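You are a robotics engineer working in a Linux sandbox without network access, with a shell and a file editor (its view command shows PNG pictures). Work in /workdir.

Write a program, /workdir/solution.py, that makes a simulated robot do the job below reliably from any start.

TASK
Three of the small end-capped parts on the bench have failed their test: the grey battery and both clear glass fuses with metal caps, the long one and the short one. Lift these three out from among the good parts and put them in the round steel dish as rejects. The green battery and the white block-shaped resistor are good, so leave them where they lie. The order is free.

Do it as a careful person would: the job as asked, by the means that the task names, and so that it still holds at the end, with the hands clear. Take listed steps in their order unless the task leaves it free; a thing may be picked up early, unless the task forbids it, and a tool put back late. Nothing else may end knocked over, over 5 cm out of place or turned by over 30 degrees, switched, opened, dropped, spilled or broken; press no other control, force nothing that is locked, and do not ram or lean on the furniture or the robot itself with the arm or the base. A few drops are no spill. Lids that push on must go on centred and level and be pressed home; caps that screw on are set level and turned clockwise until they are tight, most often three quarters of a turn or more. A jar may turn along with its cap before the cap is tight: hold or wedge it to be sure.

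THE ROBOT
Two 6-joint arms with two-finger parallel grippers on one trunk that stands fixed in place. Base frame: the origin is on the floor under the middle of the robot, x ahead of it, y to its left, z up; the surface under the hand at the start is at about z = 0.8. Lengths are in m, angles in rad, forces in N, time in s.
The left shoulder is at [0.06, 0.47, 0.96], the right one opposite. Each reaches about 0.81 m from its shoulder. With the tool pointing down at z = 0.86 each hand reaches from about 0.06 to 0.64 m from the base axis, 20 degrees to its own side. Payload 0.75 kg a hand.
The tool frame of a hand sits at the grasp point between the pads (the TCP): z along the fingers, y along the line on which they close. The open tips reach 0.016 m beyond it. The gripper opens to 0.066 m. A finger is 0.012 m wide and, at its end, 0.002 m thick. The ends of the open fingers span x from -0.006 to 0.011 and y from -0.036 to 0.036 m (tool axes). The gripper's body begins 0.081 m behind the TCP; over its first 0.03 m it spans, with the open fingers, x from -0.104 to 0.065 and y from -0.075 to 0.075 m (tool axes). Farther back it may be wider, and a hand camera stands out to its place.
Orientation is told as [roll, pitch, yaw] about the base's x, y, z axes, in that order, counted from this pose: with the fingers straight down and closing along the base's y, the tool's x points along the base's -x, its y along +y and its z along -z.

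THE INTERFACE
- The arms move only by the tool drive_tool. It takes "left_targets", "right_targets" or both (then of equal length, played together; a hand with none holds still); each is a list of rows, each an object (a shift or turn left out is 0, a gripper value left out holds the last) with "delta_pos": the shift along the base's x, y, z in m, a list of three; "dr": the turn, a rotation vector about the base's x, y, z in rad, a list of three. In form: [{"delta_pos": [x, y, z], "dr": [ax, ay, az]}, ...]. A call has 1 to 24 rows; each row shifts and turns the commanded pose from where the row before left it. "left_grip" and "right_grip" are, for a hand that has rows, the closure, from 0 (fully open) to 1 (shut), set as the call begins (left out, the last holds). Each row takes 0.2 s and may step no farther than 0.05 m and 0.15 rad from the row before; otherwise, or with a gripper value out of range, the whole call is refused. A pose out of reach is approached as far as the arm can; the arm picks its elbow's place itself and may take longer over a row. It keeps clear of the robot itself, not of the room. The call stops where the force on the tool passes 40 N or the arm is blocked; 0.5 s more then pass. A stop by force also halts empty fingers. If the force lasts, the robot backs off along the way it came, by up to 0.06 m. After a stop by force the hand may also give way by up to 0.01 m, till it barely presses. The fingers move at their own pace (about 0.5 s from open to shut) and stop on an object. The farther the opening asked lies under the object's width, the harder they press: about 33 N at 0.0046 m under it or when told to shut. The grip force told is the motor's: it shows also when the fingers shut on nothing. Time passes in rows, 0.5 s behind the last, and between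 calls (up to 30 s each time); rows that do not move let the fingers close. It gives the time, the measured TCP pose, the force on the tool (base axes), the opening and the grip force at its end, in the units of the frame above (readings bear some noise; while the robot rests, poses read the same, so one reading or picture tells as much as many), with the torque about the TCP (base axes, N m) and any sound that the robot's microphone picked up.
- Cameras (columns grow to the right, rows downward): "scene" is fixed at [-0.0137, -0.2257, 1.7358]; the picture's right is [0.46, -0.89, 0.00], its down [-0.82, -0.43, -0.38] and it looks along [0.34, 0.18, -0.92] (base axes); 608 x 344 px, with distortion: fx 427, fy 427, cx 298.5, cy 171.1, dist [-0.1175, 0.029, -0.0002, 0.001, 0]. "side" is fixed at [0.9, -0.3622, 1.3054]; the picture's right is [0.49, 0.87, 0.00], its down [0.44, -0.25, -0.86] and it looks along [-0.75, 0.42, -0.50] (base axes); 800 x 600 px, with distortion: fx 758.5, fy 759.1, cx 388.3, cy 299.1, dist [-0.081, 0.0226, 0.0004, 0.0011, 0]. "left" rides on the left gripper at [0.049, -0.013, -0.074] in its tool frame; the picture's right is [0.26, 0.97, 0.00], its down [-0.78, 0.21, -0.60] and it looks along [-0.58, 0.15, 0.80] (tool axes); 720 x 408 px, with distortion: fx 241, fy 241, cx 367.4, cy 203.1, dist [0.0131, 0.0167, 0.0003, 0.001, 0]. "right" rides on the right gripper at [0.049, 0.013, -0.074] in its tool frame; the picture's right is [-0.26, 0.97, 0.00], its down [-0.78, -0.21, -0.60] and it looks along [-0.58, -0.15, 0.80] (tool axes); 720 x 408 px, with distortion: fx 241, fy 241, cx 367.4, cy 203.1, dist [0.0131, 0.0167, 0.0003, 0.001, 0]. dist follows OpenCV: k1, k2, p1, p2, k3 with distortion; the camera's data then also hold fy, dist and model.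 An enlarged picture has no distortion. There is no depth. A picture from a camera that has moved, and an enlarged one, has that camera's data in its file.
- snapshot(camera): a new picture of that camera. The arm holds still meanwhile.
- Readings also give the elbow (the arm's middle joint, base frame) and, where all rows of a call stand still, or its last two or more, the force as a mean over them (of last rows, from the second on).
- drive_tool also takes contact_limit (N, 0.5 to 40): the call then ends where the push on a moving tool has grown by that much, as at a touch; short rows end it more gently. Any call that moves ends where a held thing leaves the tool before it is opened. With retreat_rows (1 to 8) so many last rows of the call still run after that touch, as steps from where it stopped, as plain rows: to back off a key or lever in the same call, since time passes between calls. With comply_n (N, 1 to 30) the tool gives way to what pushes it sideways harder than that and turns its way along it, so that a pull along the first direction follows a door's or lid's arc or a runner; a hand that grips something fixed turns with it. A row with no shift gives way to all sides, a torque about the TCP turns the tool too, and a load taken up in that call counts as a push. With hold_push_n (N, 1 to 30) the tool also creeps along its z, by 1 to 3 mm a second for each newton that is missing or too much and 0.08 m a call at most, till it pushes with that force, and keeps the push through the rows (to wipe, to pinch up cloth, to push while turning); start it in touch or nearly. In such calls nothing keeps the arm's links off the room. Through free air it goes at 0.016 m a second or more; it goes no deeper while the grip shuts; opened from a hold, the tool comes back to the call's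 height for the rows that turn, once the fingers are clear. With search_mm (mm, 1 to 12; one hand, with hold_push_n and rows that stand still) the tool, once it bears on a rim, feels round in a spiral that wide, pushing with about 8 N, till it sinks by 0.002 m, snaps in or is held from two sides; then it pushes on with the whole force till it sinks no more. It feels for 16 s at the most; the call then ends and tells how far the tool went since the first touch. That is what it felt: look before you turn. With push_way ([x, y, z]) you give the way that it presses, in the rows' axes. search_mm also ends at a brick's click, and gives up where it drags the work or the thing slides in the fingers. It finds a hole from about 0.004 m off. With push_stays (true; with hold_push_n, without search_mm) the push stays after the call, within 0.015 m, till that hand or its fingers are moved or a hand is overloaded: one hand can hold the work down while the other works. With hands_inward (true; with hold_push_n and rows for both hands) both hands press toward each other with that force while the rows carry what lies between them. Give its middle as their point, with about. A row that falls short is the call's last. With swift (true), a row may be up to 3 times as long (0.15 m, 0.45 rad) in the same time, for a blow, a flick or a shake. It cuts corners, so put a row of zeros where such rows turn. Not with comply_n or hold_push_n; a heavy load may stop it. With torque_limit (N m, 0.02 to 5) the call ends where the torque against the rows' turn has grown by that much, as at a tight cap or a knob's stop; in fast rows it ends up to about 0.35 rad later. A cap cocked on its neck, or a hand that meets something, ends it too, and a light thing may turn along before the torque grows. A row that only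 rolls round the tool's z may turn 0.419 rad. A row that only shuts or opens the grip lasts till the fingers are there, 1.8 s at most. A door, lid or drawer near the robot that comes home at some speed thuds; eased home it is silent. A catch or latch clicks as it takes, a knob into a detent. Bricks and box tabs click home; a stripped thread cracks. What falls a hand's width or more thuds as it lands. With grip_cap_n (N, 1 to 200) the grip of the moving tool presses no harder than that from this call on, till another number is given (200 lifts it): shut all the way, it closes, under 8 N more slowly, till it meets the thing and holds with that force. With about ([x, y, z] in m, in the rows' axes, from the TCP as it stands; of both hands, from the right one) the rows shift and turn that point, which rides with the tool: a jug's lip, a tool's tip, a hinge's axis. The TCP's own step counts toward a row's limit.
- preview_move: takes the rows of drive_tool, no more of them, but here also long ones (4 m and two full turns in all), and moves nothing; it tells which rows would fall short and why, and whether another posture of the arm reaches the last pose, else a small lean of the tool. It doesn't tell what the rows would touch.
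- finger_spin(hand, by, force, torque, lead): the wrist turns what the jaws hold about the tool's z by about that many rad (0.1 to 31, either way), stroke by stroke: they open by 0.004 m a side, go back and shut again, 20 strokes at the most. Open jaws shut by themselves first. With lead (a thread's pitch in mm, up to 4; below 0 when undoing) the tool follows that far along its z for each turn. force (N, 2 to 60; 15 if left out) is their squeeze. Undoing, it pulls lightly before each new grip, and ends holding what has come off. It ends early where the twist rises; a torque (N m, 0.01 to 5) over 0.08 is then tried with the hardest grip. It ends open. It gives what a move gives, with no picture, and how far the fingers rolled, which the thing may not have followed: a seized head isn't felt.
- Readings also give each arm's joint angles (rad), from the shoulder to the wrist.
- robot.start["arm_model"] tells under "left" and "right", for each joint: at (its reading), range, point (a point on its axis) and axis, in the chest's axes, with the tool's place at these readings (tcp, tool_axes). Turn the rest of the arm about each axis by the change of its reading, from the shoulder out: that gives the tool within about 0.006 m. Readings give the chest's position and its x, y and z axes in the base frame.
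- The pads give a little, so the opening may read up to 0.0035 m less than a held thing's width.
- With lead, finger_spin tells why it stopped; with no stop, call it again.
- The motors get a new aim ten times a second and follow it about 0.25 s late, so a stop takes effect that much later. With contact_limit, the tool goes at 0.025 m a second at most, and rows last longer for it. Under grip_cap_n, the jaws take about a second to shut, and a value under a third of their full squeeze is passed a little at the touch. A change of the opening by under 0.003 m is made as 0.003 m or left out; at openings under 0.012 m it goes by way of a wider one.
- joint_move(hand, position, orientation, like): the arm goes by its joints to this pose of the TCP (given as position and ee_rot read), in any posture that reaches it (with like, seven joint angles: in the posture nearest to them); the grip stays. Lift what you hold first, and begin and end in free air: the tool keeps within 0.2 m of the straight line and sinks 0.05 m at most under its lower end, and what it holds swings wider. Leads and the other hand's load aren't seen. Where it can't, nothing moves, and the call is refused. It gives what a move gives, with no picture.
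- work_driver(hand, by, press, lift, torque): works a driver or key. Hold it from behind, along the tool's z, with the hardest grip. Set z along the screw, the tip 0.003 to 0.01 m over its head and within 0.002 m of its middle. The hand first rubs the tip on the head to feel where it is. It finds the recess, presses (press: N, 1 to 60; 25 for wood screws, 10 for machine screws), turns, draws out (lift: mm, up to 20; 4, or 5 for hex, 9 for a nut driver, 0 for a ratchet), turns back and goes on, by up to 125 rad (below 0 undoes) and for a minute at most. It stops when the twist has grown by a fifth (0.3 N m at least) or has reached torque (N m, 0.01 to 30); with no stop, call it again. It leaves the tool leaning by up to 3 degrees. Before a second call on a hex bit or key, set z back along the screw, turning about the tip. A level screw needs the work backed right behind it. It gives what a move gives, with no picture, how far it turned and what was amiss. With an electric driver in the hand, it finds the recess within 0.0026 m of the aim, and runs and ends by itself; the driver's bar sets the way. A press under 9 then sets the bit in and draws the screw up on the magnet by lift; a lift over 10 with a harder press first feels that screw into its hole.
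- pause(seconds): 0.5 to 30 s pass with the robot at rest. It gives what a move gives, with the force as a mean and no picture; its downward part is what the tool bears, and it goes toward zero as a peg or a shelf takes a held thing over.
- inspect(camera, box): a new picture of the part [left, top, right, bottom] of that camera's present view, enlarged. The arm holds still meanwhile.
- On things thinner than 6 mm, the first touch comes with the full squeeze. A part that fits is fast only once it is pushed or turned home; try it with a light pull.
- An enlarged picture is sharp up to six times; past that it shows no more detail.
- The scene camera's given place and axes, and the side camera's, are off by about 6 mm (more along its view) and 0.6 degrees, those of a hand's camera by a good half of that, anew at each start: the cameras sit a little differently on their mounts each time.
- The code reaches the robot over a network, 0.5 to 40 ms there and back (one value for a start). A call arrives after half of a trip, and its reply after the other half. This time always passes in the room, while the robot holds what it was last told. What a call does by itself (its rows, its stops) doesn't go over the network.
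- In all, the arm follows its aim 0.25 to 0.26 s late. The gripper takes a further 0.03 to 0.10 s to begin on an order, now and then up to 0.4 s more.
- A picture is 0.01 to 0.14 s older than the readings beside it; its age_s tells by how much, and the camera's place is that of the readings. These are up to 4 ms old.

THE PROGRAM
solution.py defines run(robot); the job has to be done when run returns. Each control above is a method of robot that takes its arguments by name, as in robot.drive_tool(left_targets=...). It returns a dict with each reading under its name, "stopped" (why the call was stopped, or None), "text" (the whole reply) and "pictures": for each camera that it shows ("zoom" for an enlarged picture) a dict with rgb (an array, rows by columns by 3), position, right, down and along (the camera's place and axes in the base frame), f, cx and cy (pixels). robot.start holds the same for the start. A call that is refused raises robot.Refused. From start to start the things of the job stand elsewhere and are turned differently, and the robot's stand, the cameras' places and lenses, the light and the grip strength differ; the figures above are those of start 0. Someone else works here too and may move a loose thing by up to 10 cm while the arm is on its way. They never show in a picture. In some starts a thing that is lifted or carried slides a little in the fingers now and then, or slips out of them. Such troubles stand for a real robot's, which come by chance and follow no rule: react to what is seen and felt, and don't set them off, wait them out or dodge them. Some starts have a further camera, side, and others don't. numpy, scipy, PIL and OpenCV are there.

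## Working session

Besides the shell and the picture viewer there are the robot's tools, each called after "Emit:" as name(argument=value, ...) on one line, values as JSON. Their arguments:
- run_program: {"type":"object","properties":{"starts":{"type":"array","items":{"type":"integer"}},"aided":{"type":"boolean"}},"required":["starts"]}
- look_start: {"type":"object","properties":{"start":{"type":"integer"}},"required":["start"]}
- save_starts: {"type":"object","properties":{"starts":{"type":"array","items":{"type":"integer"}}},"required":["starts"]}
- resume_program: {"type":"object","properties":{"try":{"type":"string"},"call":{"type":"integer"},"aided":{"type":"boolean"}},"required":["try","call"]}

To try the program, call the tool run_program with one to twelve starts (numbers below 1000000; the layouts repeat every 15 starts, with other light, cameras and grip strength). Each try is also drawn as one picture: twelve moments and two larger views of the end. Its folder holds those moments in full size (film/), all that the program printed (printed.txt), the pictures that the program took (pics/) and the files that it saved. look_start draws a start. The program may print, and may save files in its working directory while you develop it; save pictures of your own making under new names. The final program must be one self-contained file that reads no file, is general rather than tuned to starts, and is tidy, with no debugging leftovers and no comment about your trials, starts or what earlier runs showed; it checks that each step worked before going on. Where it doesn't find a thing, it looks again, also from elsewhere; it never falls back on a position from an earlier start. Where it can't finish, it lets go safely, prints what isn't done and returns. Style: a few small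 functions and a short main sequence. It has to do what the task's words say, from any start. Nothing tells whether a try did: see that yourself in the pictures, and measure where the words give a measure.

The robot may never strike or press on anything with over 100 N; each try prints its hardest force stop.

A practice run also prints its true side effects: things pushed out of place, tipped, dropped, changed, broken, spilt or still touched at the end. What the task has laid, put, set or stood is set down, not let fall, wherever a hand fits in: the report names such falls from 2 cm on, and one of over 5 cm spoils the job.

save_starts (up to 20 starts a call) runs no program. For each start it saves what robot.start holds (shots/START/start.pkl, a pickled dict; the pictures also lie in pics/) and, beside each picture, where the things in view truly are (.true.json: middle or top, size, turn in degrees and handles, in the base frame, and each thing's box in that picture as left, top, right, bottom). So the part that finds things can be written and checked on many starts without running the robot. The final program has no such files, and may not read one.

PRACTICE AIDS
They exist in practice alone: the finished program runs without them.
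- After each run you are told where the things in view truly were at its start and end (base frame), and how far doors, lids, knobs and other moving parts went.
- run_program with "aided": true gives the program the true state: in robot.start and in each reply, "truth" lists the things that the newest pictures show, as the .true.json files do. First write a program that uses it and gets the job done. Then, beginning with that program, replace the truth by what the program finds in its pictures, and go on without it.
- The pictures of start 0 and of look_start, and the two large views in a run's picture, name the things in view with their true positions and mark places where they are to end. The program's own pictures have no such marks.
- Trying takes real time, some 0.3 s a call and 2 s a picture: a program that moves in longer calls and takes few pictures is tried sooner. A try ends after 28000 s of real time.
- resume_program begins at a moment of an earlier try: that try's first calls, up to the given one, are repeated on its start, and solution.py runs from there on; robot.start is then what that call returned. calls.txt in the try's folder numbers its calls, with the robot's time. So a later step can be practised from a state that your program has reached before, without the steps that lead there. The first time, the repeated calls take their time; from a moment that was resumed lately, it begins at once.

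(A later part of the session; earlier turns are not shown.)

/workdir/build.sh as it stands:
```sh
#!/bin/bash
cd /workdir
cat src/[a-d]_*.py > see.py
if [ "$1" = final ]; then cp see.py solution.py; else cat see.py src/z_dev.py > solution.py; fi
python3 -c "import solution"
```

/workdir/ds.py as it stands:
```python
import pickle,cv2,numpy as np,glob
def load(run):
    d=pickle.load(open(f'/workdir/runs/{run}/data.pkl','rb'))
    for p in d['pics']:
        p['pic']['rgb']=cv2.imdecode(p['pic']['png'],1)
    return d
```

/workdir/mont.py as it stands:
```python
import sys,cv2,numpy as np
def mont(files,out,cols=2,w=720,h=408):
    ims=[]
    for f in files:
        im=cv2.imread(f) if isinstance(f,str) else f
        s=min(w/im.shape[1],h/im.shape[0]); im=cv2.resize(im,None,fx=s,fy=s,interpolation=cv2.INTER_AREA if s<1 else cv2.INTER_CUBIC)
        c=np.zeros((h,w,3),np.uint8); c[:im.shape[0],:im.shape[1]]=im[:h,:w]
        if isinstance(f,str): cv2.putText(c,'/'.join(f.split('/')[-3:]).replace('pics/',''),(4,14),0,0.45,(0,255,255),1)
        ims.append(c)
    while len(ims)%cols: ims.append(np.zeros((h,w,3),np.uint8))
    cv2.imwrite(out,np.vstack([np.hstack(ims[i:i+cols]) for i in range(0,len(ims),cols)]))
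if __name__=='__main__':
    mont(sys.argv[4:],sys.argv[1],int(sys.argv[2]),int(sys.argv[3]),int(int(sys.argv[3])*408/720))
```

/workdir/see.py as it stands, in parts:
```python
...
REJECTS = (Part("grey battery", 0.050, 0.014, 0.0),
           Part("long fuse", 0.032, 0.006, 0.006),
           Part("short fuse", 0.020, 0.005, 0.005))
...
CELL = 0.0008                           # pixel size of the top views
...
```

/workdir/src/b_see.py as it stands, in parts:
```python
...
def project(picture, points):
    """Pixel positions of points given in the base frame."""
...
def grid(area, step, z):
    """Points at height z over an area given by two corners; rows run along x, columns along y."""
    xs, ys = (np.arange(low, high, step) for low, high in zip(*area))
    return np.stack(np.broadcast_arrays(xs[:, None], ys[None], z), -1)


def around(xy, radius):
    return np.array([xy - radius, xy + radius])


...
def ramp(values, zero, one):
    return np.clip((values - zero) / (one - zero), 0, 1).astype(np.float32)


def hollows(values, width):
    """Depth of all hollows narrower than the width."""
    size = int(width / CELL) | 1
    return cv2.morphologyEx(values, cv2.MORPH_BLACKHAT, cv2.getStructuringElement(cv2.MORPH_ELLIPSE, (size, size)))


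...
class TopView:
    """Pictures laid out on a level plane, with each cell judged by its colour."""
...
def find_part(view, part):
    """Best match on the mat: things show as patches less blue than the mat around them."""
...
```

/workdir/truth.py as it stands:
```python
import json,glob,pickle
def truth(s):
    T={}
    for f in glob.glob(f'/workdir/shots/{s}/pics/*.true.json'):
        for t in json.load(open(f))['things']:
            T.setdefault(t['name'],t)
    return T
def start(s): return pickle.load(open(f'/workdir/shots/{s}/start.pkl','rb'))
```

View /workdir/start0/pics/000_scene.png

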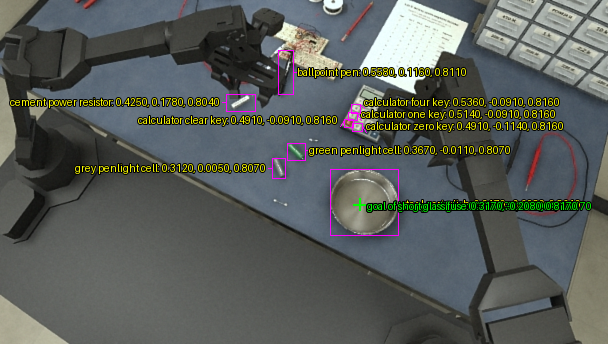

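View /workdir/start0/pics/000_side.png

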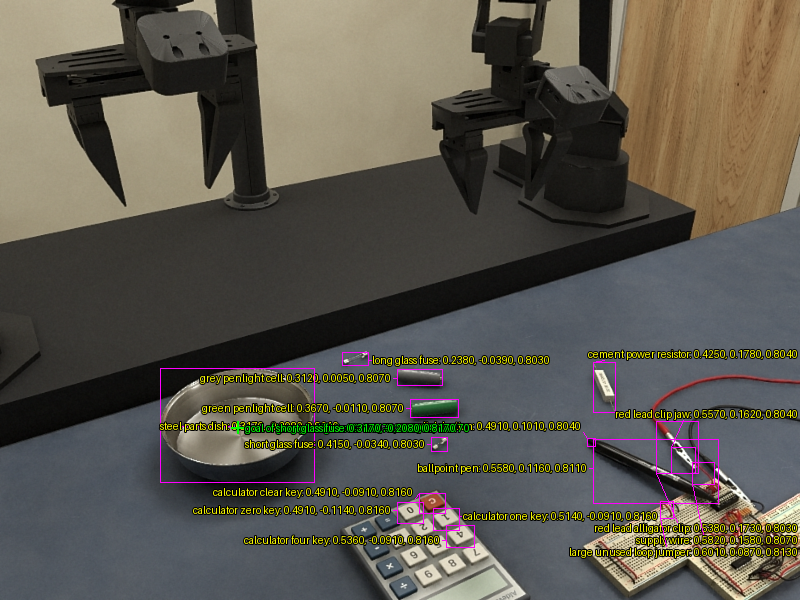

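```bash
cd /workdir && grep -n -E "touch_down|open_to|MISHAP|survey/|TRUTH grey" runs/004_start3/log.txt | cut -c1-210 | head -90
```

```text
1:   0.0       TRUTH grey penlight cell [0.262, -0.041, 0.807] 72.0 0
8:   3.5  #2 find_own_fingertips/open_to l d [0.0, 0.0, 0.0] [0.3056, 0.6126, 1.0438] [-0.014, 0.005, 0.002] F [8.6, 4.8, 2.6] op 0.0311 0.0  
12:   8.1  #6 find_own_fingertips/open_to r d [0.0, 0.0, 0.0] [0.3021, -0.6097, 1.0444] [0.009, 0.007, 0.003] F [-5.8, 4.2, -2.7] op 0.0311 0.0  
15:   8.8 * survey/find_part grey battery xy [0.2736, -0.0408] yaw 72 score 0.51
16:   8.8 * survey/find_part long fuse xy [0.3968, -0.2312] yaw 174 score 0.95
17:   8.8 * survey/find_part short fuse xy [0.3816, -0.1832] yaw 138 score 0.93
18:   8.8 * survey/find_dish xy [0.3584, -0.3408] yaw 0 score 0.96
20:  14.7  #25 line_up/open_to r d [0.0, 0.0, 0.0] [0.3034, -0.6103, 1.0451] [0.007, 0.001, 0.004] F [-0.3, 0.1, 1.7] op 0.0659 0.1  
27:  23.5  #31 line_up/open_to r d [0.0, 0.0, 0.0] [0.273, -0.0386, 0.8859] [0.0, 0.011, 1.262] F [2.3, 1.4, -0.3] op 0.0321 0.1  
35:  27.9  #37 pick_up/touch_down r d [1.1, -0.2, -4.0] [0.2588, -0.0314, 0.8362] [0.0, 0.0, 1.258] F [0.8, 1.9, 5.6] op 0.0321 0.0  
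36:  28.8  #38 pick_up/touch_down r d [1.0, -0.6, -4.0] [0.2591, -0.0325, 0.8322] [0.0, 0.0, 1.258] F [0.8, 3.1, 5.6] op 0.0321 0.0  
37:  29.8  #39 pick_up/touch_down r d [0.9, -0.0, -4.0] [0.2595, -0.0328, 0.8282] [0.0, 0.0, 1.258] F [1.0, 3.4, 5.2] op 0.0321 0.1  
38:  30.7  #40 pick_up/touch_down r d [0.7, 0.1, -4.0] [0.2598, -0.0327, 0.8232] [0.0, 0.003, 1.258] F [-0.4, -1.0, 5.6] op 0.0321 0.0  
39:  31.6  #41 pick_up/touch_down r d [0.5, 0.0, -4.0] [0.2604, -0.0321, 0.8194] [-0.002, -0.005, 1.257] F [1.5, 3.5, 5.4] op 0.0321 0.1  
40:  32.5  #42 pick_up/touch_down r d [0.2, -0.2, -4.0] [0.2604, -0.0323, 0.819] [-0.002, -0.005, 1.255] F [-5.7, -9.4, 8.5] op 0.0319 0.1  
41:  33.4  #43 pick_up/touch_down r d [0.2, -0.1, -4.0] [0.2604, -0.0322, 0.8189] [-0.002, -0.007, 1.255] F [-1.8, 0.0, 16.0] op 0.0319 0.1  
42:  33.4 * pick_up/touch_down True tip [0.2592, -0.0359, 0.8029]
45:  39.0  #45 pick_up/open_to r d [0.0, 0.0, 0.0] [0.2604, -0.0322, 0.8189] [-0.002, -0.004, 1.255] F [-6.4, -10.0, 12.7] op 0.0319 16.0  
47:  41.0  #47 pick_up/open_to r d [0.0, 0.0, 0.0] [0.2605, -0.0321, 0.8189] [0.002, -0.003, 1.255] F [-2.5, -0.8, 15.5] op 0.0319 0.0  
48:  41.0 ! MISHAP the fingers missed the grey battery
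51:  48.6  #50 survey/park r d [41.6, -579.8, 120.9] [0.3022, -0.605, 1.0696] [-0.007, -0.047, 0.004] F [-9.0, 5.5, -7.9] op 0.0321 0.0  
52:  48.6 * survey/find_part grey battery xy [0.2736, -0.0408] yaw 72 score 0.48
53:  48.6 * survey/find_part long fuse xy [0.3968, -0.2312] yaw 174 score 0.95
54:  48.6 * survey/find_part short fuse xy [0.3816, -0.1832] yaw 138 score 0.93
55:  48.6 * survey/find_dish xy [0.3584, -0.3408] yaw 0 score 0.96
57:  53.7  #67 line_up/open_to r d [0.0, 0.0, 0.0] [0.3031, -0.6073, 1.0707] [-0.007, -0.049, 0.0] F [-6.0, 5.4, -4.2] op 0.0659 0.2  
64:  62.5  #73 line_up/open_to r d [0.0, 0.0, 0.0] [0.2734, -0.0386, 0.8855] [0.007, 0.009, 1.26] F [-2.3, -5.0, -0.8] op 0.0321 0.1  
72:  66.7  #79 pick_up/touch_down r d [1.1, -0.8, -4.0] [0.259, -0.0323, 0.8361] [-0.005, 0.0, 1.258] F [0.5, 2.4, 7.1] op 0.0321 0.1  
73:  67.6  #80 pick_up/touch_down r d [0.6, -0.6, -4.0] [0.26, -0.0333, 0.8321] [0.002, 0.0, 1.262] F [-0.3, 3.2, 5.8] op 0.0321 0.1  
74:  68.5  #81 pick_up/touch_down r d [0.0, -0.0, -4.0] [0.2598, -0.0335, 0.828] [0.002, -0.002, 1.262] F [1.4, 3.6, 6.0] op 0.0321 0.1  
75:  69.4  #82 pick_up/touch_down r d [0.1, 0.1, -4.0] [0.2608, -0.0347, 0.8225] [-0.005, 0.007, 1.251] F [-1.9, -6.3, 3.6] op 0.0321 0.2  
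76:  70.3  #83 pick_up/touch_down r d [-0.4, 0.6, -4.0] [0.2613, -0.0335, 0.8202] [-0.005, -0.003, 1.251] F [1.7, 3.7, 8.1] op 0.0319 0.0  
77:  71.3  #84 pick_up/touch_down r d [-0.6, 0.1, -4.0] [0.2614, -0.0333, 0.8201] [0.0, -0.007, 1.262] F [4.2, 8.2, 14.9] op 0.0319 0.0  
78:  72.2  #85 pick_up/touch_down r d [-0.7, 0.0, -4.0] [0.2615, -0.0334, 0.82] [0.002, -0.007, 1.257] F [-5.5, -15.8, 12.7] op 0.0319 0.0  
79:  72.2 * pick_up/touch_down True tip [0.2603, -0.0371, 0.804]
82:  72.2       TRUTH grey penlight cell [0.254, -0.039, 0.807] 74.0 59
83:  74.2  #87 pick_up/open_to r d [0.0, 0.0, 0.0] [0.2533, -0.0305, 0.8195] [0.014, -0.004, 1.264] F [-8.2, -8.6, 17.4] op 0.0135 15.9  
85:  75.4       TRUTH grey penlight cell [0.256, -0.048, 0.833] 74.0 59
87:  77.1       TRUTH grey penlight cell [0.257, -0.037, 0.863] 74.0 59
89:  78.4       TRUTH grey penlight cell [0.364, -0.354, 0.882] 26.0 60
91:  82.5       TRUTH grey penlight cell [0.367, -0.362, 0.877] 25.0 60
93:  83.2       TRUTH grey penlight cell [0.366, -0.363, 0.867] 26.0 59
96:  84.0       TRUTH grey penlight cell [0.356, -0.355, 0.863] 28.0 60
99:  84.8       TRUTH grey penlight cell [0.353, -0.353, 0.845] 25.0 60
101:  86.0       TRUTH grey penlight cell [0.352, -0.353, 0.84] 24.0 60
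103:  86.7       TRUTH grey penlight cell [0.353, -0.351, 0.837] 24.0 59
104:  87.7  #99 set_down/touch_down r d [0.6, -0.1, -4.0] [0.3584, -0.3472, 0.8461] [0.001, -0.003, 0.382] F [1.5, 1.3, 6.9] op 0.013 16.3  
105:  87.7       TRUTH grey penlight cell [0.353, -0.352, 0.834] 24.0 59
106:  88.6  #100 set_down/touch_down r d [0.1, -0.6, -4.0] [0.3581, -0.3476, 0.8428] [0.002, 0.0, 0.383] F [1.4, 2.2, 5.8] op 0.013 16.8  
107:  88.6       TRUTH grey penlight cell [0.353, -0.353, 0.829] 25.0 59
108:  89.5  #101 set_down/touch_down r d [0.2, -0.4, -4.0] [0.3585, -0.3485, 0.8381] [0.002, 0.005, 0.391] F [0.3, 0.4, 4.8] op 0.013 16.1  
109:  89.5       TRUTH grey penlight cell [0.354, -0.352, 0.825] 25.0 59
110:  90.2  #102 set_down/touch_down r d [-0.0, -0.0, -4.0] [0.3592, -0.348, 0.8345] [0.002, -0.003, 0.391] F [1.1, 1.2, 6.4] op 0.013 15.8  
111:  90.2       TRUTH grey penlight cell [0.354, -0.353, 0.822] 25.0 59
112:  91.1  #103 set_down/touch_down r d [-0.3, -0.2, -4.0] [0.3586, -0.3485, 0.8306] [0.002, 0.0, 0.387] F [2.9, 1.1, 6.9] op 0.013 16.3  
113:  92.0  #104 set_down/touch_down r d [-0.1, 0.0, -4.0] [0.3588, -0.3486, 0.8303] [0.002, -0.001, 0.387] F [-2.7, -0.2, 20.0] op 0.013 16.4  
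114:  93.1  #105 set_down/touch_down r d [-0.1, 0.1, -4.0] [0.359, -0.3487, 0.8302] [0.0, -0.005, 0.388] F [-4.8, -2.1, 31.2] op 0.013 16.5  
115:  93.1 * set_down/touch_down True tip [0.3554, -0.3502, 0.8142]
116:  93.1       TRUTH grey penlight cell [0.358, -0.363, 0.821] 24.0 26
117:  94.0  #106 set_down/open_to r d [0.0, 0.0, 0.0] [0.361, -0.3539, 0.8309] [-0.014, -0.007, 0.388] F [-4.0, -7.6, 31.6] op 0.0248 0.1  
118:  94.0       TRUTH grey penlight cell [0.356, -0.36, 0.821] 24.0 9
123: 100.5  #110 survey/park r d [-58.2, -258.7, 120.1] [0.3062, -0.6064, 1.055] [0.005, -0.028, 0.004] F [-9.1, 4.9, -7.1] op 0.0259 0.1  
124: 100.5 * survey/find_part grey battery xy [0.6544, 0.024] yaw 90 score 0.42
125: 100.5 * survey/find_part long fuse xy [0.3968, -0.2312] yaw 174 score 0.95
126: 100.5 * survey/find_part short fuse xy [0.3816, -0.1832] yaw 138 score 0.93
127: 100.5 * survey/find_dish xy [0.3584, -0.3408] yaw 0 score 0.96
129: 106.3  #127 line_up/open_to r d [0.0, 0.0, 0.0] [0.3067, -0.608, 1.0567] [0.004, -0.032, 0.0] F [-5.9, 5.2, -4.2] op 0.0659 0.1  
135: 114.4  #132 line_up/open_to r d [0.0, 0.0, 0.0] [0.3995, -0.2312, 0.8869] [0.005, 0.003, -0.112] F [-1.3, 1.4, 2.9] op 0.023 0.1  
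145: 120.2  #140 pick_up/touch_down r d [1.1, 0.6, -4.0] [0.3911, -0.2298, 0.828] [0.012, -0.007, -0.11] F [2.6, 3.6, 5.1] op 0.023 0.1  
146: 121.3  #141 pick_up/touch_down r d [-0.6, -0.3, -4.0] [0.3893, -0.2315, 0.8227] [0.0, 0.003, -0.108] F [-5.4, -4.7, 3.4] op 0.023 0.0  
147: 122.2  #142 pick_up/touch_down r d [0.2, 0.5, -4.0] [0.3901, -0.2308, 0.8208] [0.002, 0.0, -0.108] F [-1.6, -0.9, 4.0] op 0.023 0.2  
148: 123.2  #143 pick_up/touch_down r d [-0.2, 0.1, -4.0] [0.3904, -0.231, 0.8179] [-0.001, -0.002, -0.101] F [-4.9, -4.9, 7.0] op 0.023 0.1  
149: 124.7  #144 pick_up/touch_down r d [-0.3, 0.2, -4.0] [0.3907, -0.2313, 0.8177] [-0.002, -0.002, -0.096] F [-1.9, -2.9, 18.6] op 0.0238 0.0  
150: 125.7  #145 pick_up/touch_down r d [-0.4, 0.3, -4.0] [0.3908, -0.2312, 0.8176] [0.0, -0.003, -0.096] F [-2.3, -3.9, 25.4] op 0.0235 0.0  
151: 125.7 * pick_up/touch_down True tip [0.3869, -0.2308, 0.8016]
155: 127.7  #147 pick_up/open_to r d [0.0, 0.0, 0.0] [0.3913, -0.2232, 0.8174] [0.023, -0.015, -0.113] F [-2.7, 1.8, 16.5] op 0.0046 16.4  
174: 137.4  #158 set_down/touch_down r d [0.3, -0.2, -4.0] [0.3362, -0.3052, 0.8454] [-0.002, 0.0, 0.543] F [1.6, 1.4, 6.4] op 0.0046 17.2  
176: 138.3  #159 set_down/touch_down r d [0.2, -0.2, -4.0] [0.3361, -0.3052, 0.8416] [-0.002, 0.004, 0.537] F [2.1, 0.4, 6.5] op 0.0046 16.2  
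178: 139.1  #160 set_down/touch_down r d [0.3, -0.2, -4.0] [0.3371, -0.3049, 0.8378] [0.002, -0.002, 0.532] F [1.7, 1.8, 6.4] op 0.0046 16.2  
180: 140.0  #161 set_down/touch_down r d [-0.2, -0.3, -4.0] [0.3366, -0.3054, 0.833] [0.002, 0.002, 0.539] F [1.5, 2.2, 6.0] op 0.0046 17.4  
182: 140.7  #162 set_down/touch_down r d [-0.0, -0.1, -4.0] [0.3367, -0.305, 0.8306] [0.002, -0.002, 0.539] F [-0.3, 0.4, 10.7] op 0.0046 16.6  
183: 141.6  #163 set_down/touch_down r d [-0.0, -0.3, -4.0] [0.3379, -0.3046, 0.8306] [0.002, -0.009, 0.536] F [-1.9, -0.1, 21.3] op 0.0046 16.8  
184: 142.6  #164 set_down/touch_down r d [-0.6, -0.4, -4.0] [0.338, -0.3046, 0.8305] [0.0, -0.009, 0.536] F [-10.6, -6.3, 27.2] op 0.0046 17.0  
185: 142.6 * set_down/touch_down True tip [0.3347, -0.3066, 0.8145]
186: 143.5  #165 set_down/open_to r d [0.0, 0.0, 0.0] [0.3409, -0.3089, 0.8307] [-0.011, -0.011, 0.538] F [-7.2, -10.2, 30.7] op 0.0165 0.1  
191: 150.2  #169 survey/park r d [-38.4, -305.1, 119.8] [0.306, -0.6052, 1.0552] [-0.002, -0.035, 0.004] F [-9.0, 4.6, -7.0] op 0.0178 0.1  
192: 150.2 * survey/find_part grey battery xy [0.6544, 0.0232] yaw 90 score 0.42
193: 150.2 * survey/find_part long fuse xy [0.6392, 0.1704] yaw 36 score 0.56
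194: 150.2 * survey/find_part short fuse xy [0.3816, -0.1832] yaw 138 score 0.93
195: 150.2 * survey/find_dish xy [0.3584, -0.3408] yaw 0 score 0.96
```

```bash
cd /workdir && grep -n -B6 -A3 -E "MISHAP" runs/004_start5/log.txt | cut -c1-230 | head -60
```

```text
176- 140.8  #161 pick_up/open_to l d [0.0, 0.0, 0.0] [0.369, 0.1331, 0.8164] [-0.007, -0.005, 0.52] F [-2.2, 3.1, 16.8] op 0.0133 15.4  
177- 141.6  #162 move_part/pick_up l d [0.0, 0.0, 0.0] [0.3695, 0.1326, 0.8164] [-0.009, -0.005, 0.52] F [-2.8, 1.7, 15.5] op 0.0133 15.3  
178- 141.6       TRUTH grey penlight cell [0.363, 0.131, 0.84] 28.0 30
179- 143.3  #163 pick_up/rise_to l d [0.0, 0.0, 59.6] [0.3651, 0.1373, 0.8496] [0.037, 0.004, 0.525] F [0.2, 0.5, -9.1] op 0.0133 16.6  
180- 143.3       TRUTH grey penlight cell [0.37, 0.126, 0.807] 33.0 26
181- 145.2  #164 pick_up/rise_to l d [4.4, -4.7, 26.4] [0.3704, 0.131, 0.8778] [-0.01, -0.005, 0.52] F [-2.0, 2.3, -1.4] op 0.0 25.8 stopped in row 3 (left hand): the held thing left the tool; the commanded pose is now the measure
182: 145.2 ! MISHAP left arm: stopped in row 3 (left hand): the held thing left the tool; the commanded pose is now the measured one
183- 146.7  #165 park/rise_to l d [0.0, 0.0, 48.2] [0.3693, 0.132, 0.9114] [0.023, 0.002, 0.518] F [0.4, -0.5, -8.1] op 0.0 25.8  
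184- 147.6  #166 park/rise_to l d [1.1, -1.0, 14.6] [0.3705, 0.1308, 0.9269] [-0.012, -0.007, 0.518] F [1.9, -2.9, -7.0] op 0.0 25.8  
185- 150.8  #167 survey/park l d [-66.5, 480.2, 119.1] [0.3075, 0.605, 1.0641] [-0.063, -0.005, 0.003] F [-8.6, -5.9, -7.4] op 0.0 26.1  
--
217- 179.2  #205 pick_up/open_to l d [0.0, 0.0, 0.0] [0.3708, 0.1353, 0.8163] [0.004, 0.0, 0.621] F [-7.9, 8.6, 22.3] op 0.0133 15.7  
218- 180.0  #206 move_part/pick_up l d [0.0, 0.0, 0.0] [0.3716, 0.1347, 0.8165] [0.0, 0.0, 0.623] F [-5.4, 6.9, 20.3] op 0.0133 15.4  
219- 180.0       TRUTH grey penlight cell [0.366, 0.134, 0.836] 34.0 44
220- 181.7  #207 pick_up/rise_to l d [0.0, 0.0, 59.5] [0.3664, 0.1397, 0.8455] [0.051, 0.005, 0.627] F [-0.7, 0.1, -9.5] op 0.0133 16.1  
221- 181.7       TRUTH grey penlight cell [0.368, 0.12, 0.807] 35.0 13
222- 183.7  #208 pick_up/rise_to l d [5.2, -5.0, 30.5] [0.3731, 0.1327, 0.8751] [0.005, 0.0, 0.625] F [-2.6, 3.6, -1.8] op 0.0007 0.1 stopped in row 4 (left hand): the held thing left the tool; the commanded pose is now the measur
223: 183.7 ! MISHAP left arm: stopped in row 4 (left hand): the held thing left the tool; the commanded pose is now the measured one
224- 185.5  #209 park/rise_to l d [0.0, 0.0, 50.9] [0.3722, 0.1333, 0.9115] [0.037, 0.005, 0.625] F [1.2, 0.1, -8.0] op 0.0007 0.1  
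225- 186.4  #210 park/rise_to l d [0.9, -0.6, 14.5] [0.3732, 0.132, 0.9283] [0.002, 0.0, 0.625] F [6.7, -6.5, -3.5] op 0.0007 0.0  
226- 189.7  #211 survey/park l d [-69.2, 479.0, 117.7] [0.3043, 0.6049, 1.066] [-0.058, 0.004, 0.0] F [-8.6, -6.7, -7.4] op 0.0007 0.0  
--
261- 220.4  #251 pick_up/rise_to l d [0.0, 0.0, 59.7] [0.3648, 0.1328, 0.8428] [0.052, 0.005, 0.628] F [-0.6, 0.2, -9.0] op 0.0133 15.1  
262- 220.4       TRUTH grey penlight cell [0.371, 0.119, 0.866] 33.0 3
263- 221.7  #252 pick_up/rise_to l d [5.9, -5.5, 33.2] [0.3718, 0.1249, 0.8754] [0.0, 0.002, 0.621] F [-0.7, -0.6, -8.5] op 0.0133 15.3  
264- 221.7 * move_part/relay_spot [0.3616, 0.0]
265- 221.7       TRUTH grey penlight cell [0.391, 0.037, 0.807] 27.0 51
266- 223.9  #253 move_part/carry_to l d [-6.2, -124.9, 0.6] [0.3721, 0.0517, 0.8949] [-0.031, 0.002, 0.265] F [-5.1, 7.9, -1.0] op 0.0 26.1 stopped in row 5 (left hand): the held thing left the tool; the commanded pose is now the 
267: 223.9 ! MISHAP left arm: stopped in row 5 (left hand): the held thing left the tool; the commanded pose is now the measured one
268- 225.2  #254 park/rise_to l d [0.0, 0.0, 31.1] [0.3713, 0.0525, 0.9104] [-0.011, 0.01, 0.263] F [-2.0, 1.3, -7.5] op 0.0 25.8  
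269- 226.1  #255 park/rise_to l d [0.8, -0.8, 15.6] [0.3728, 0.0508, 0.9243] [-0.021, 0.005, 0.263] F [0.2, -0.2, -8.8] op 0.0 26.2  
270- 229.7  #256 survey/park l d [-68.8, 560.2, 121.7] [0.3052, 0.6061, 1.0717] [-0.065, -0.019, 0.005] F [-9.2, -6.5, -8.2] op 0.0 26.0  
```

```bash
cd /workdir && cat > t4.py <<'E'
from ds import *; from mont import mont
ims=[]
for run in ['004_start0','004_start3','004_start5','004_start6']:
    d=load(run); P=[p for p in d['pics'] if 'dish_contents' in p['tag'] and p['zoom']]
    print(run,len(P),P[-1]['pic']['rgb'].shape,[ (k,v['centre']) for k,v in P[-1]['truth'].items() if 'green' not in k and 'resis' not in k])
    ims.append(P[-1]['pic']['rgb'][...,::-1].copy())
    Q=[p for p in d['pics'] if 'carry_over_dish' in p['tag']]
    ims.append(Q[-1]['pic']['rgb'][...,::-1].copy())
mont(ims,'v/m.png',4,480,408)
E
python3 t4.py
python3 - <<'E'
import re,numpy as np,json
for run in ['004_start0','004_start5']:
    last={};lag={}
    out=[]
    for l in open(f'/workdir/runs/{run}/log.txt'):
        m=re.search(r'#(\d+) (\S+) ([lr]) d (\[.*?\]) (\[.*?\]) \[.*?\] F (\[.*?\])',l)
        if not m: continue
        h=m[3]; d=np.array(json.loads(m[4])); p=np.array(json.loads(m[5]))*1e3
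        if h in last: lag[h]=lag[h]+d-(p-last[h])
        else: lag[h]=np.zeros(3)
        if 'commanded pose is now' in l: lag[h]=np.zeros(3)
        last[h]=p
        if 'survey/park' in m[2] or 'carry_to' in m[2] or 'pick_up/rise' in m[2]: out.append('%s:%s%s'%(m[2].split('/')[-1][:4],h,np.round(lag[h]).astype(int).tolist()))
    print(run,' '.join(out))
E
```

```text
004_start0 4 (346, 608, 3) [('grey penlight cell', [0.335, -0.224, 0.821]), ('steel parts dish', [0.317, -0.208, 0.821]), ('long glass fuse', [0.302, -0.19, 0.818]), ('short glass fuse', [0.34, -0.186, 0.817])]
004_start3 15 (346, 608, 3) [('grey penlight cell', [0.355, -0.357, 0.821]), ('steel parts dish', [0.35, -0.339, 0.821]), ('long glass fuse', [0.337, -0.311, 0.817]), ('short glass fuse', [0.327, -0.345, 0.817])]
004_start5 7 (346, 608, 3) [('grey penlight cell', [0.409, -0.234, 0.822]), ('steel parts dish', [0.407, -0.217, 0.821]), ('long glass fuse', [0.433, -0.252, 0.817]), ('short glass fuse', [0.389, -0.198, 0.818])]
004_start6 6 (346, 608, 3) [('grey penlight cell', [0.372, -0.09, 0.822]), ('steel parts dish', [0.394, -0.11, 0.821]), ('long glass fuse', [0.394, -0.135, 0.817]), ('short glass fuse', [0.419, -0.123, 0.817])]
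004_start0 rise:r[-1, 12, 31] rise:r[0, 8, 33] carr:r[-1, 4, 10] carr:r[-4, 3, -2] carr:r[-3, 5, 0] carr:r[-2, 7, 3] park:r[-1, 3, 1] rise:r[-2, 13, 26] rise:r[-1, 10, 25] carr:r[-2, 6, 13] carr:r[-3, 4, 7] carr:r[-2, 4, 4] park:r[-3, 4, 2] rise:r[-1, 12, 34] rise:r[-1, 9, 34] carr:r[-3, 6, 15] carr:r[-2, 6, 9] carr:r[-3, 6, 4] carr:r[-1, 9, 4] park:r[-5, 2, 5]
004_start5 rise:r[1, 10, 27] rise:r[3, 7, 28] carr:r[1, 2, 15] carr:r[0, 4, 12] park:r[-1, 0, 6] rise:r[2, 8, 25] rise:r[2, 6, 26] carr:r[2, 3, 13] carr:r[1, 4, 8] carr:r[0, 5, 3] park:r[-1, 1, 0] rise:l[2, -10, 17] rise:l[0, 0, 0] park:l[-2, 5, -4] rise:l[6, -4, 14] rise:l[0, 0, 0] park:l[0, 6, -8] rise:l[4, -3, 16] rise:l[3, -1, 16] carr:l[0, 0, 0] park:l[-1, 5, -8] rise:r[2, 8, 29] rise:r[2, 6, 31] carr:r[1, 3, 10] carr:r[0, 4, -2] carr:r[2, 5, -4] park:r[-1, 1, -1]
```

View /workdir/v/m.png

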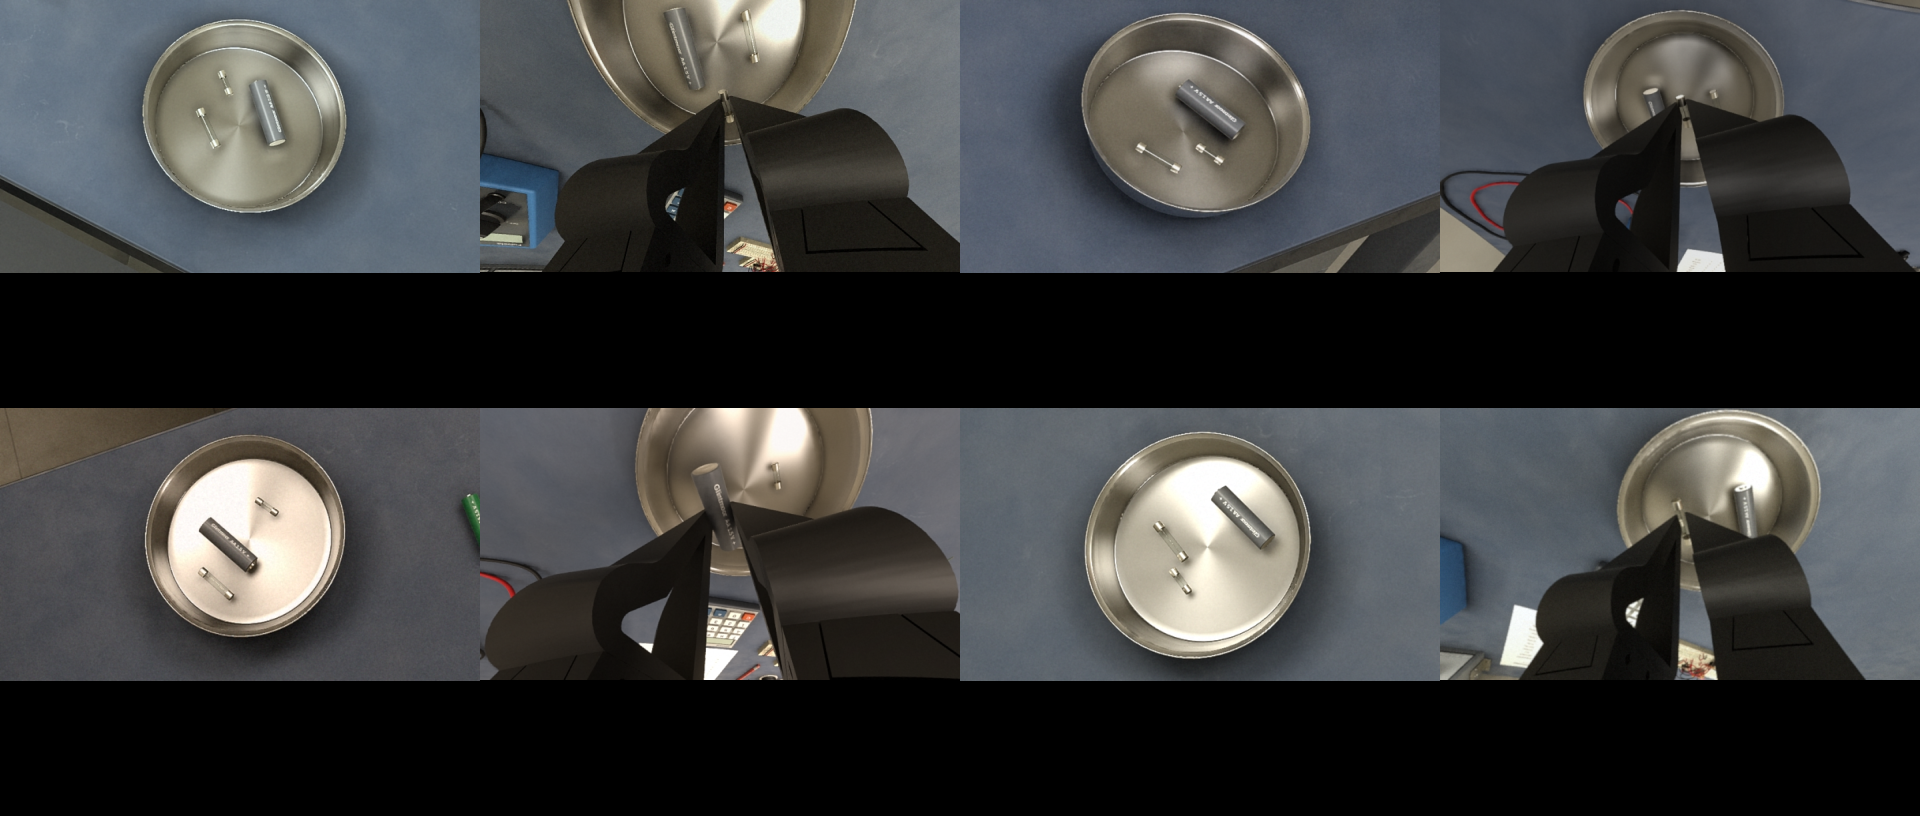

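```bash
cd /workdir && ./build.sh && cat > t5.py <<'E'
from ds import *; from mont import mont; from see import *
def rgbview(pics,area,z):
    pts=grid(area,CELL,z); out=np.zeros(pts.shape,np.uint8); inset=np.zeros(pts.shape[:2])
    for p in pics:
        uv=project(p,pts); m=np.minimum(uv,np.array(p['rgb'].shape[1::-1])-1-uv).min(-1); t=m>inset
        out[t]=cv2.remap(p['rgb'],uv,None,1)[t]; inset[t]=m[t]
    return out[...,::-1].copy()
g=lambda x:cv2.cvtColor((np.clip(x,0,1)*255).astype(np.uint8),cv2.COLOR_GRAY2BGR)
if __name__=='__main__':
    d=load('004_start3'); P=d['pics']; ims=[]
    S=[p for p in P if p['tag']=='survey/close_ups' and p['zoom']]; S=[p['pic'] for p in S if p['t']==S[0]['t']]
    H=[p for p in P if 'sight_from_hand' in p['tag']][:4]
    c=np.array([0.265,-0.04]); A=around(c,0.07); part=REJECTS[0]
    for pics in [S]+[[h['pic']] for h in H]:
        v=TopView(pics,A,0.807); contrast=hollows(v.blueness,part.width+0.012); shine=hollows(-v.light,0.005)
        like=ramp(contrast+0.1*shine,0.035,0.1)*ramp(v.light-shine,0.6,0.45)*v.lit*v.plain
        print(find_part(v,part))
        ims+=[rgbview(pics,A,0.807),g(v.mat),g(like),g(v.light/2+0.6),g(v.blueness+0.3)]
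    mont(ims,'v/m.png',5,240,240)
E
python3 t5.py
```

```text
Sight(xy=array([ 0.2734, -0.0396]), yaw=np.float64(1.2566370614359172), score=np.float32(0.5239415))
Sight(xy=array([ 0.2574, -0.0372]), yaw=np.float64(1.2566370614359172), score=np.float32(0.5280037))
Sight(xy=array([ 0.259 , -0.0372]), yaw=np.float64(1.2566370614359172), score=np.float32(0.62155217))
Sight(xy=array([ 0.2598, -0.038 ]), yaw=np.float64(1.2566370614359172), score=np.float32(0.57845587))
Sight(xy=array([ 0.263 , -0.0332]), yaw=np.float64(1.2566370614359172), score=np.float32(0.30676138))
```

View /workdir/v/m.png

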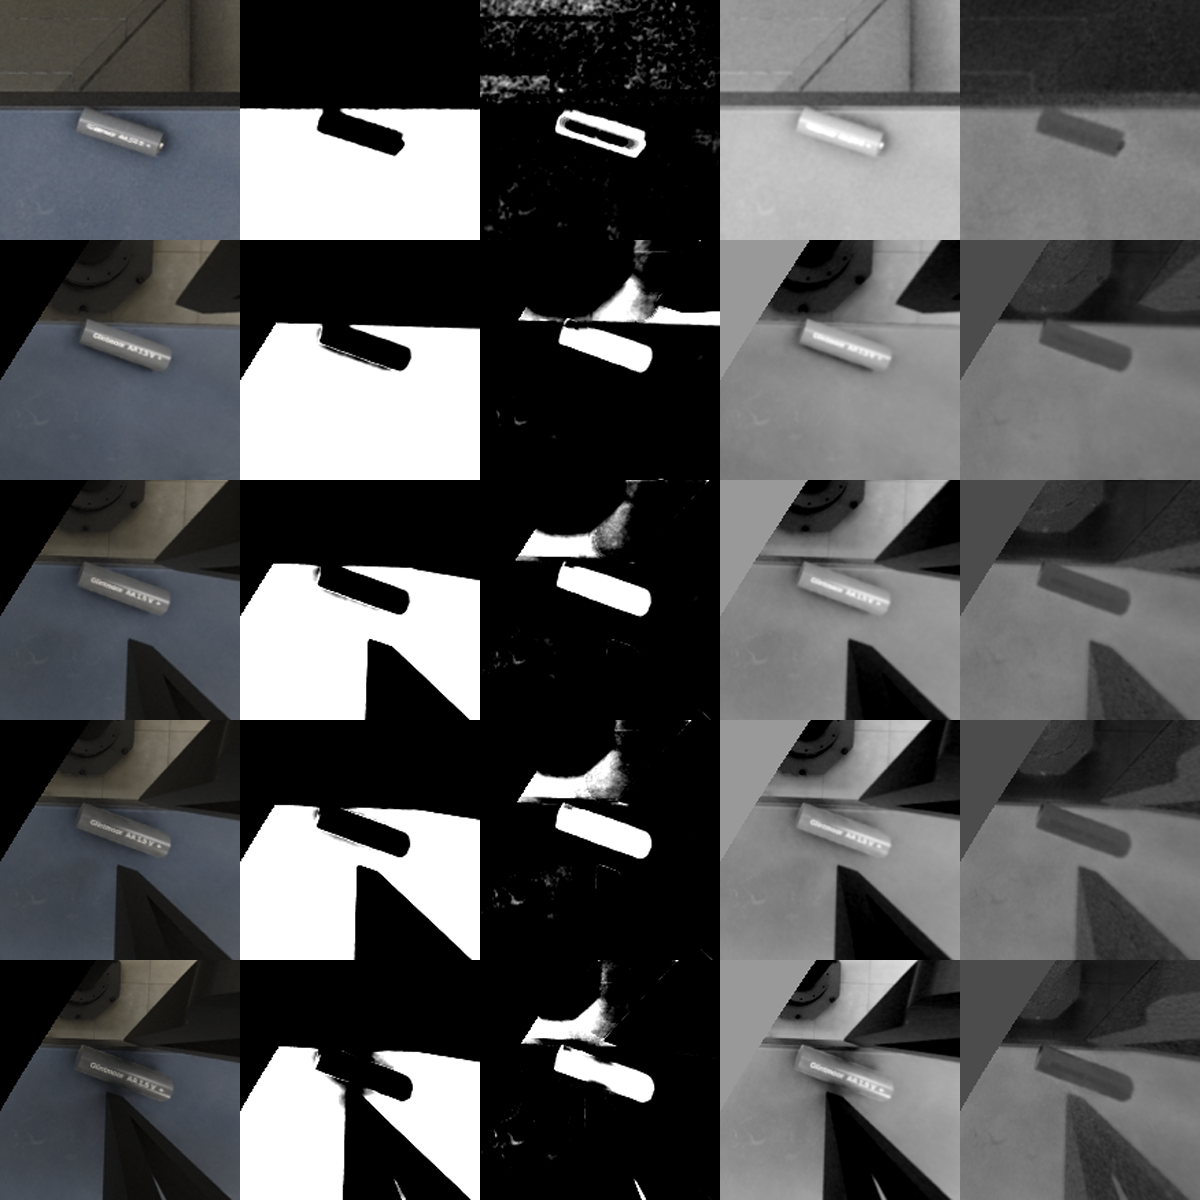

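```bash
cd /workdir && python3 - <<'E'
from truth import *
import numpy as np
seen={}
for s in range(15):
    T=truth(s)
    for n,t in T.items():
        c=t.get('centre') or t.get('top'); 
        seen.setdefault(n,[]).append((c,t.get('size')))
for n,v in seen.items():
    c=np.array([x[0] for x in v]); 
    print(n,len(v),'x',c[:,0].min(),c[:,0].max(),'y',c[:,1].min(),c[:,1].max(),'z',c[:,2].max(),v[0][1])
for s in range(15):
    T=truth(s); print(s,{k.split()[0]+k.split()[-1][0]:(T[k]['centre'][0],T[k]['centre'][1],T[k]['yaw']) for k in T if any(w in k for w in ['penlight','glass fuse','dish','cement'])})
E
python3 mont.py v/m.png 3 608 shots/{2,4,7,8,9,11,12,13,14}/pics/000_scene.png
```

```text
grey penlight cell 15 x 0.262 0.47 y -0.041 0.398 z 0.807 [0.05, 0.014, 0.014]
steel parts dish 15 x 0.275 0.431 y -0.35 0.056 z 0.821 [0.15, 0.146, 0.042]
long glass fuse 15 x 0.238 0.421 y -0.233 0.381 z 0.803 [0.032, 0.006, 0.006]
short glass fuse 15 x 0.298 0.491 y -0.205 0.274 z 0.803 [0.02, 0.005, 0.005]
green penlight cell 15 x 0.289 0.494 y -0.18 0.378 z 0.807 [0.05, 0.014, 0.014]
cement power resistor 15 x 0.237 0.504 y -0.046 0.458 z 0.804 [0.09, 0.01, 0.009]
pen click button 9 x 0.491 0.591 y 0.051 0.101 z 0.804 None
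ballpoint pen 4 x 0.558 0.658 y 0.066 0.116 z 0.811 [0.128, 0.013, 0.015]
red lead alligator clip 4 x 0.538 0.638 y 0.123 0.173 z 0.803 [0.011, 0.073, 0.007]
calculator clear key 13 x 0.491 0.591 y -0.141 -0.041 z 0.816 None
calculator one key 12 x 0.514 0.564 y -0.14 -0.041 z 0.816 None
red lead clip jaw 2 x 0.557 0.657 y 0.112 0.162 z 0.804 None
calculator zero key 13 x 0.491 0.591 y -0.164 -0.064 z 0.816 None
supply wire 1 x 0.582 0.582 y 0.158 0.158 z 0.807 [0.008, 0.031, 0.011]
calculator four key 8 x 0.536 0.586 y -0.14 -0.09 z 0.816 None
large unused loop jumper 1 x 0.601 0.601 y 0.087 0.087 z 0.813 [0.006, 0.015, 0.018]
red meter lead plug 6 x 0.556 0.656 y -0.413 -0.313 z 0.84 [0.01, 0.021, 0.043]
black meter lead plug 6 x 0.556 0.656 y -0.387 -0.287 z 0.84 [0.01, 0.021, 0.043]
red meter lead 2 x 0.57 0.67 y -0.542 -0.492 z 0.806 None
black meter lead 2 x 0.576 0.676 y -0.544 -0.494 z 0.806 None
black meter probe 1 x 0.696 0.696 y -0.485 -0.485 z 0.806 [0.011, 0.132, 0.011]
multimeter selector 2 x 0.61 0.71 y -0.35 -0.3 z 0.838 None
red meter probe 1 x 0.696 0.696 y -0.54 -0.54 z 0.806 [0.011, 0.132, 0.011]
red supply lead 4 x 0.561 0.661 y 0.388 0.388 z 0.814 None
multimeter 1 x 0.72 0.72 y -0.35 -0.35 z 0.817 [0.082, 0.154, 0.034]
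calculator plus key 13 x 0.491 0.591 y -0.21 -0.11 z 0.816 None
calculator equals key 12 x 0.491 0.591 y -0.187 -0.087 z 0.816 None
calculator two key 10 x 0.514 0.564 y -0.163 -0.113 z 0.816 None
calculator three key 10 x 0.514 0.614 y -0.187 -0.136 z 0.816 None
calculator five key 3 x 0.536 0.586 y -0.114 -0.114 z 0.816 None
black supply lead 1 x 0.645 0.645 y 0.354 0.354 z 0.815 None
black supply lead plug 1 x 0.784 0.784 y 0.463 0.463 z 0.874 [0.01, 0.021, 0.043]
red supply lead plug 1 x 0.784 0.784 y 0.497 0.497 z 0.874 [0.01, 0.021, 0.043]
pliers 1 x 0.63 0.63 y 0.762 0.762 z 0.808 [0.173, 0.04, 0.016]
supply output switch 1 x 0.794 0.794 y 0.41 0.41 z 0.87 None
calculator minus key 5 x 0.564 0.614 y -0.21 -0.159 z 0.816 None
0 {'greyc': (0.312, 0.005, 51.0), 'steeld': (0.317, -0.208, 155.0), 'longf': (0.238, -0.039, -84.0), 'shortf': (0.415, -0.034, 109.0), 'greenc': (0.367, -0.011, -110.0), 'cementr': (0.425, 0.178, 152.0)}
1 {'greyc': (0.4, 0.386, -177.0), 'steeld': (0.431, 0.056, -47.0), 'longf': (0.355, 0.283, -118.0), 'shortf': (0.419, 0.274, 83.0), 'greenc': (0.452, 0.236, 87.0), 'cementr': (0.504, 0.416, 40.0)}
2 {'greyc': (0.262, 0.284, 78.0), 'steeld': (0.353, -0.029, -75.0), 'longf': (0.252, 0.381, 78.0), 'shortf': (0.364, 0.128, -148.0), 'greenc': (0.334, 0.258, 83.0), 'cementr': (0.377, 0.423, -93.0)}
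3 {'greyc': (0.262, -0.041, 72.0), 'steeld': (0.35, -0.339, -102.0), 'longf': (0.387, -0.233, -3.0), 'shortf': (0.372, -0.185, 137.0), 'greenc': (0.494, -0.18, 73.0), 'cementr': (0.37, 0.029, -131.0)}
4 {'greyc': (0.447, 0.267, 168.0), 'steeld': (0.342, -0.093, -66.0), 'longf': (0.37, 0.216, -84.0), 'shortf': (0.379, 0.128, -101.0), 'greenc': (0.29, 0.13, 77.0), 'cementr': (0.393, 0.323, -160.0)}
5 {'greyc': (0.366, 0.125, 28.0), 'steeld': (0.407, -0.217, -179.0), 'longf': (0.368, -0.035, 93.0), 'shortf': (0.424, -0.087, 2.0), 'greenc': (0.458, -0.045, -179.0), 'cementr': (0.464, 0.057, 4.0)}
6 {'greyc': (0.357, 0.322, 147.0), 'steeld': (0.394, -0.11, -175.0), 'longf': (0.39, 0.129, 161.0), 'shortf': (0.41, 0.012, -6.0), 'greenc': (0.289, 0.27, 45.0), 'cementr': (0.369, 0.438, 64.0)}
7 {'greyc': (0.337, -0.02, -1.0), 'steeld': (0.323, -0.299, 149.0), 'longf': (0.269, -0.066, 17.0), 'shortf': (0.436, -0.131, -141.0), 'greenc': (0.478, 0.046, -154.0), 'cementr': (0.414, 0.138, 138.0)}
8 {'greyc': (0.343, -0.03, -96.0), 'steeld': (0.328, -0.35, -19.0), 'longf': (0.329, -0.231, 2.0), 'shortf': (0.382, -0.205, 115.0), 'greenc': (0.491, -0.041, 59.0), 'cementr': (0.267, -0.046, -113.0)}
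9 {'greyc': (0.47, -0.025, 82.0), 'steeld': (0.423, -0.308, -6.0), 'longf': (0.42, -0.095, -100.0), 'shortf': (0.486, -0.203, 67.0), 'greenc': (0.405, 0.008, 176.0), 'cementr': (0.318, -0.011, -141.0)}
10 {'greyc': (0.325, -0.013, 22.0), 'steeld': (0.275, -0.255, 86.0), 'longf': (0.238, -0.008, 156.0), 'shortf': (0.422, -0.099, 33.0), 'greenc': (0.448, 0.034, 3.0), 'cementr': (0.398, 0.176, 95.0)}
11 {'greyc': (0.46, 0.181, 109.0), 'steeld': (0.395, -0.077, 174.0), 'longf': (0.286, 0.159, 157.0), 'shortf': (0.298, 0.075, 166.0), 'greenc': (0.484, 0.053, -178.0), 'cementr': (0.292, 0.29, 6.0)}
12 {'greyc': (0.329, 0.196, -150.0), 'steeld': (0.333, -0.088, -62.0), 'longf': (0.421, 0.115, -168.0), 'shortf': (0.344, 0.079, -143.0), 'greenc': (0.361, 0.138, -152.0), 'cementr': (0.413, 0.458, -165.0)}
13 {'greyc': (0.368, 0.224, 180.0), 'steeld': (0.399, -0.086, 179.0), 'longf': (0.386, 0.161, 16.0), 'shortf': (0.491, 0.12, 121.0), 'greenc': (0.474, 0.378, 123.0), 'cementr': (0.294, 0.337, -35.0)}
14 {'greyc': (0.3, 0.398, 27.0), 'steeld': (0.337, -0.053, -170.0), 'longf': (0.36, 0.168, -16.0), 'shortf': (0.436, 0.18, -86.0), 'greenc': (0.354, 0.25, 167.0), 'cementr': (0.237, 0.311, -78.0)}
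```

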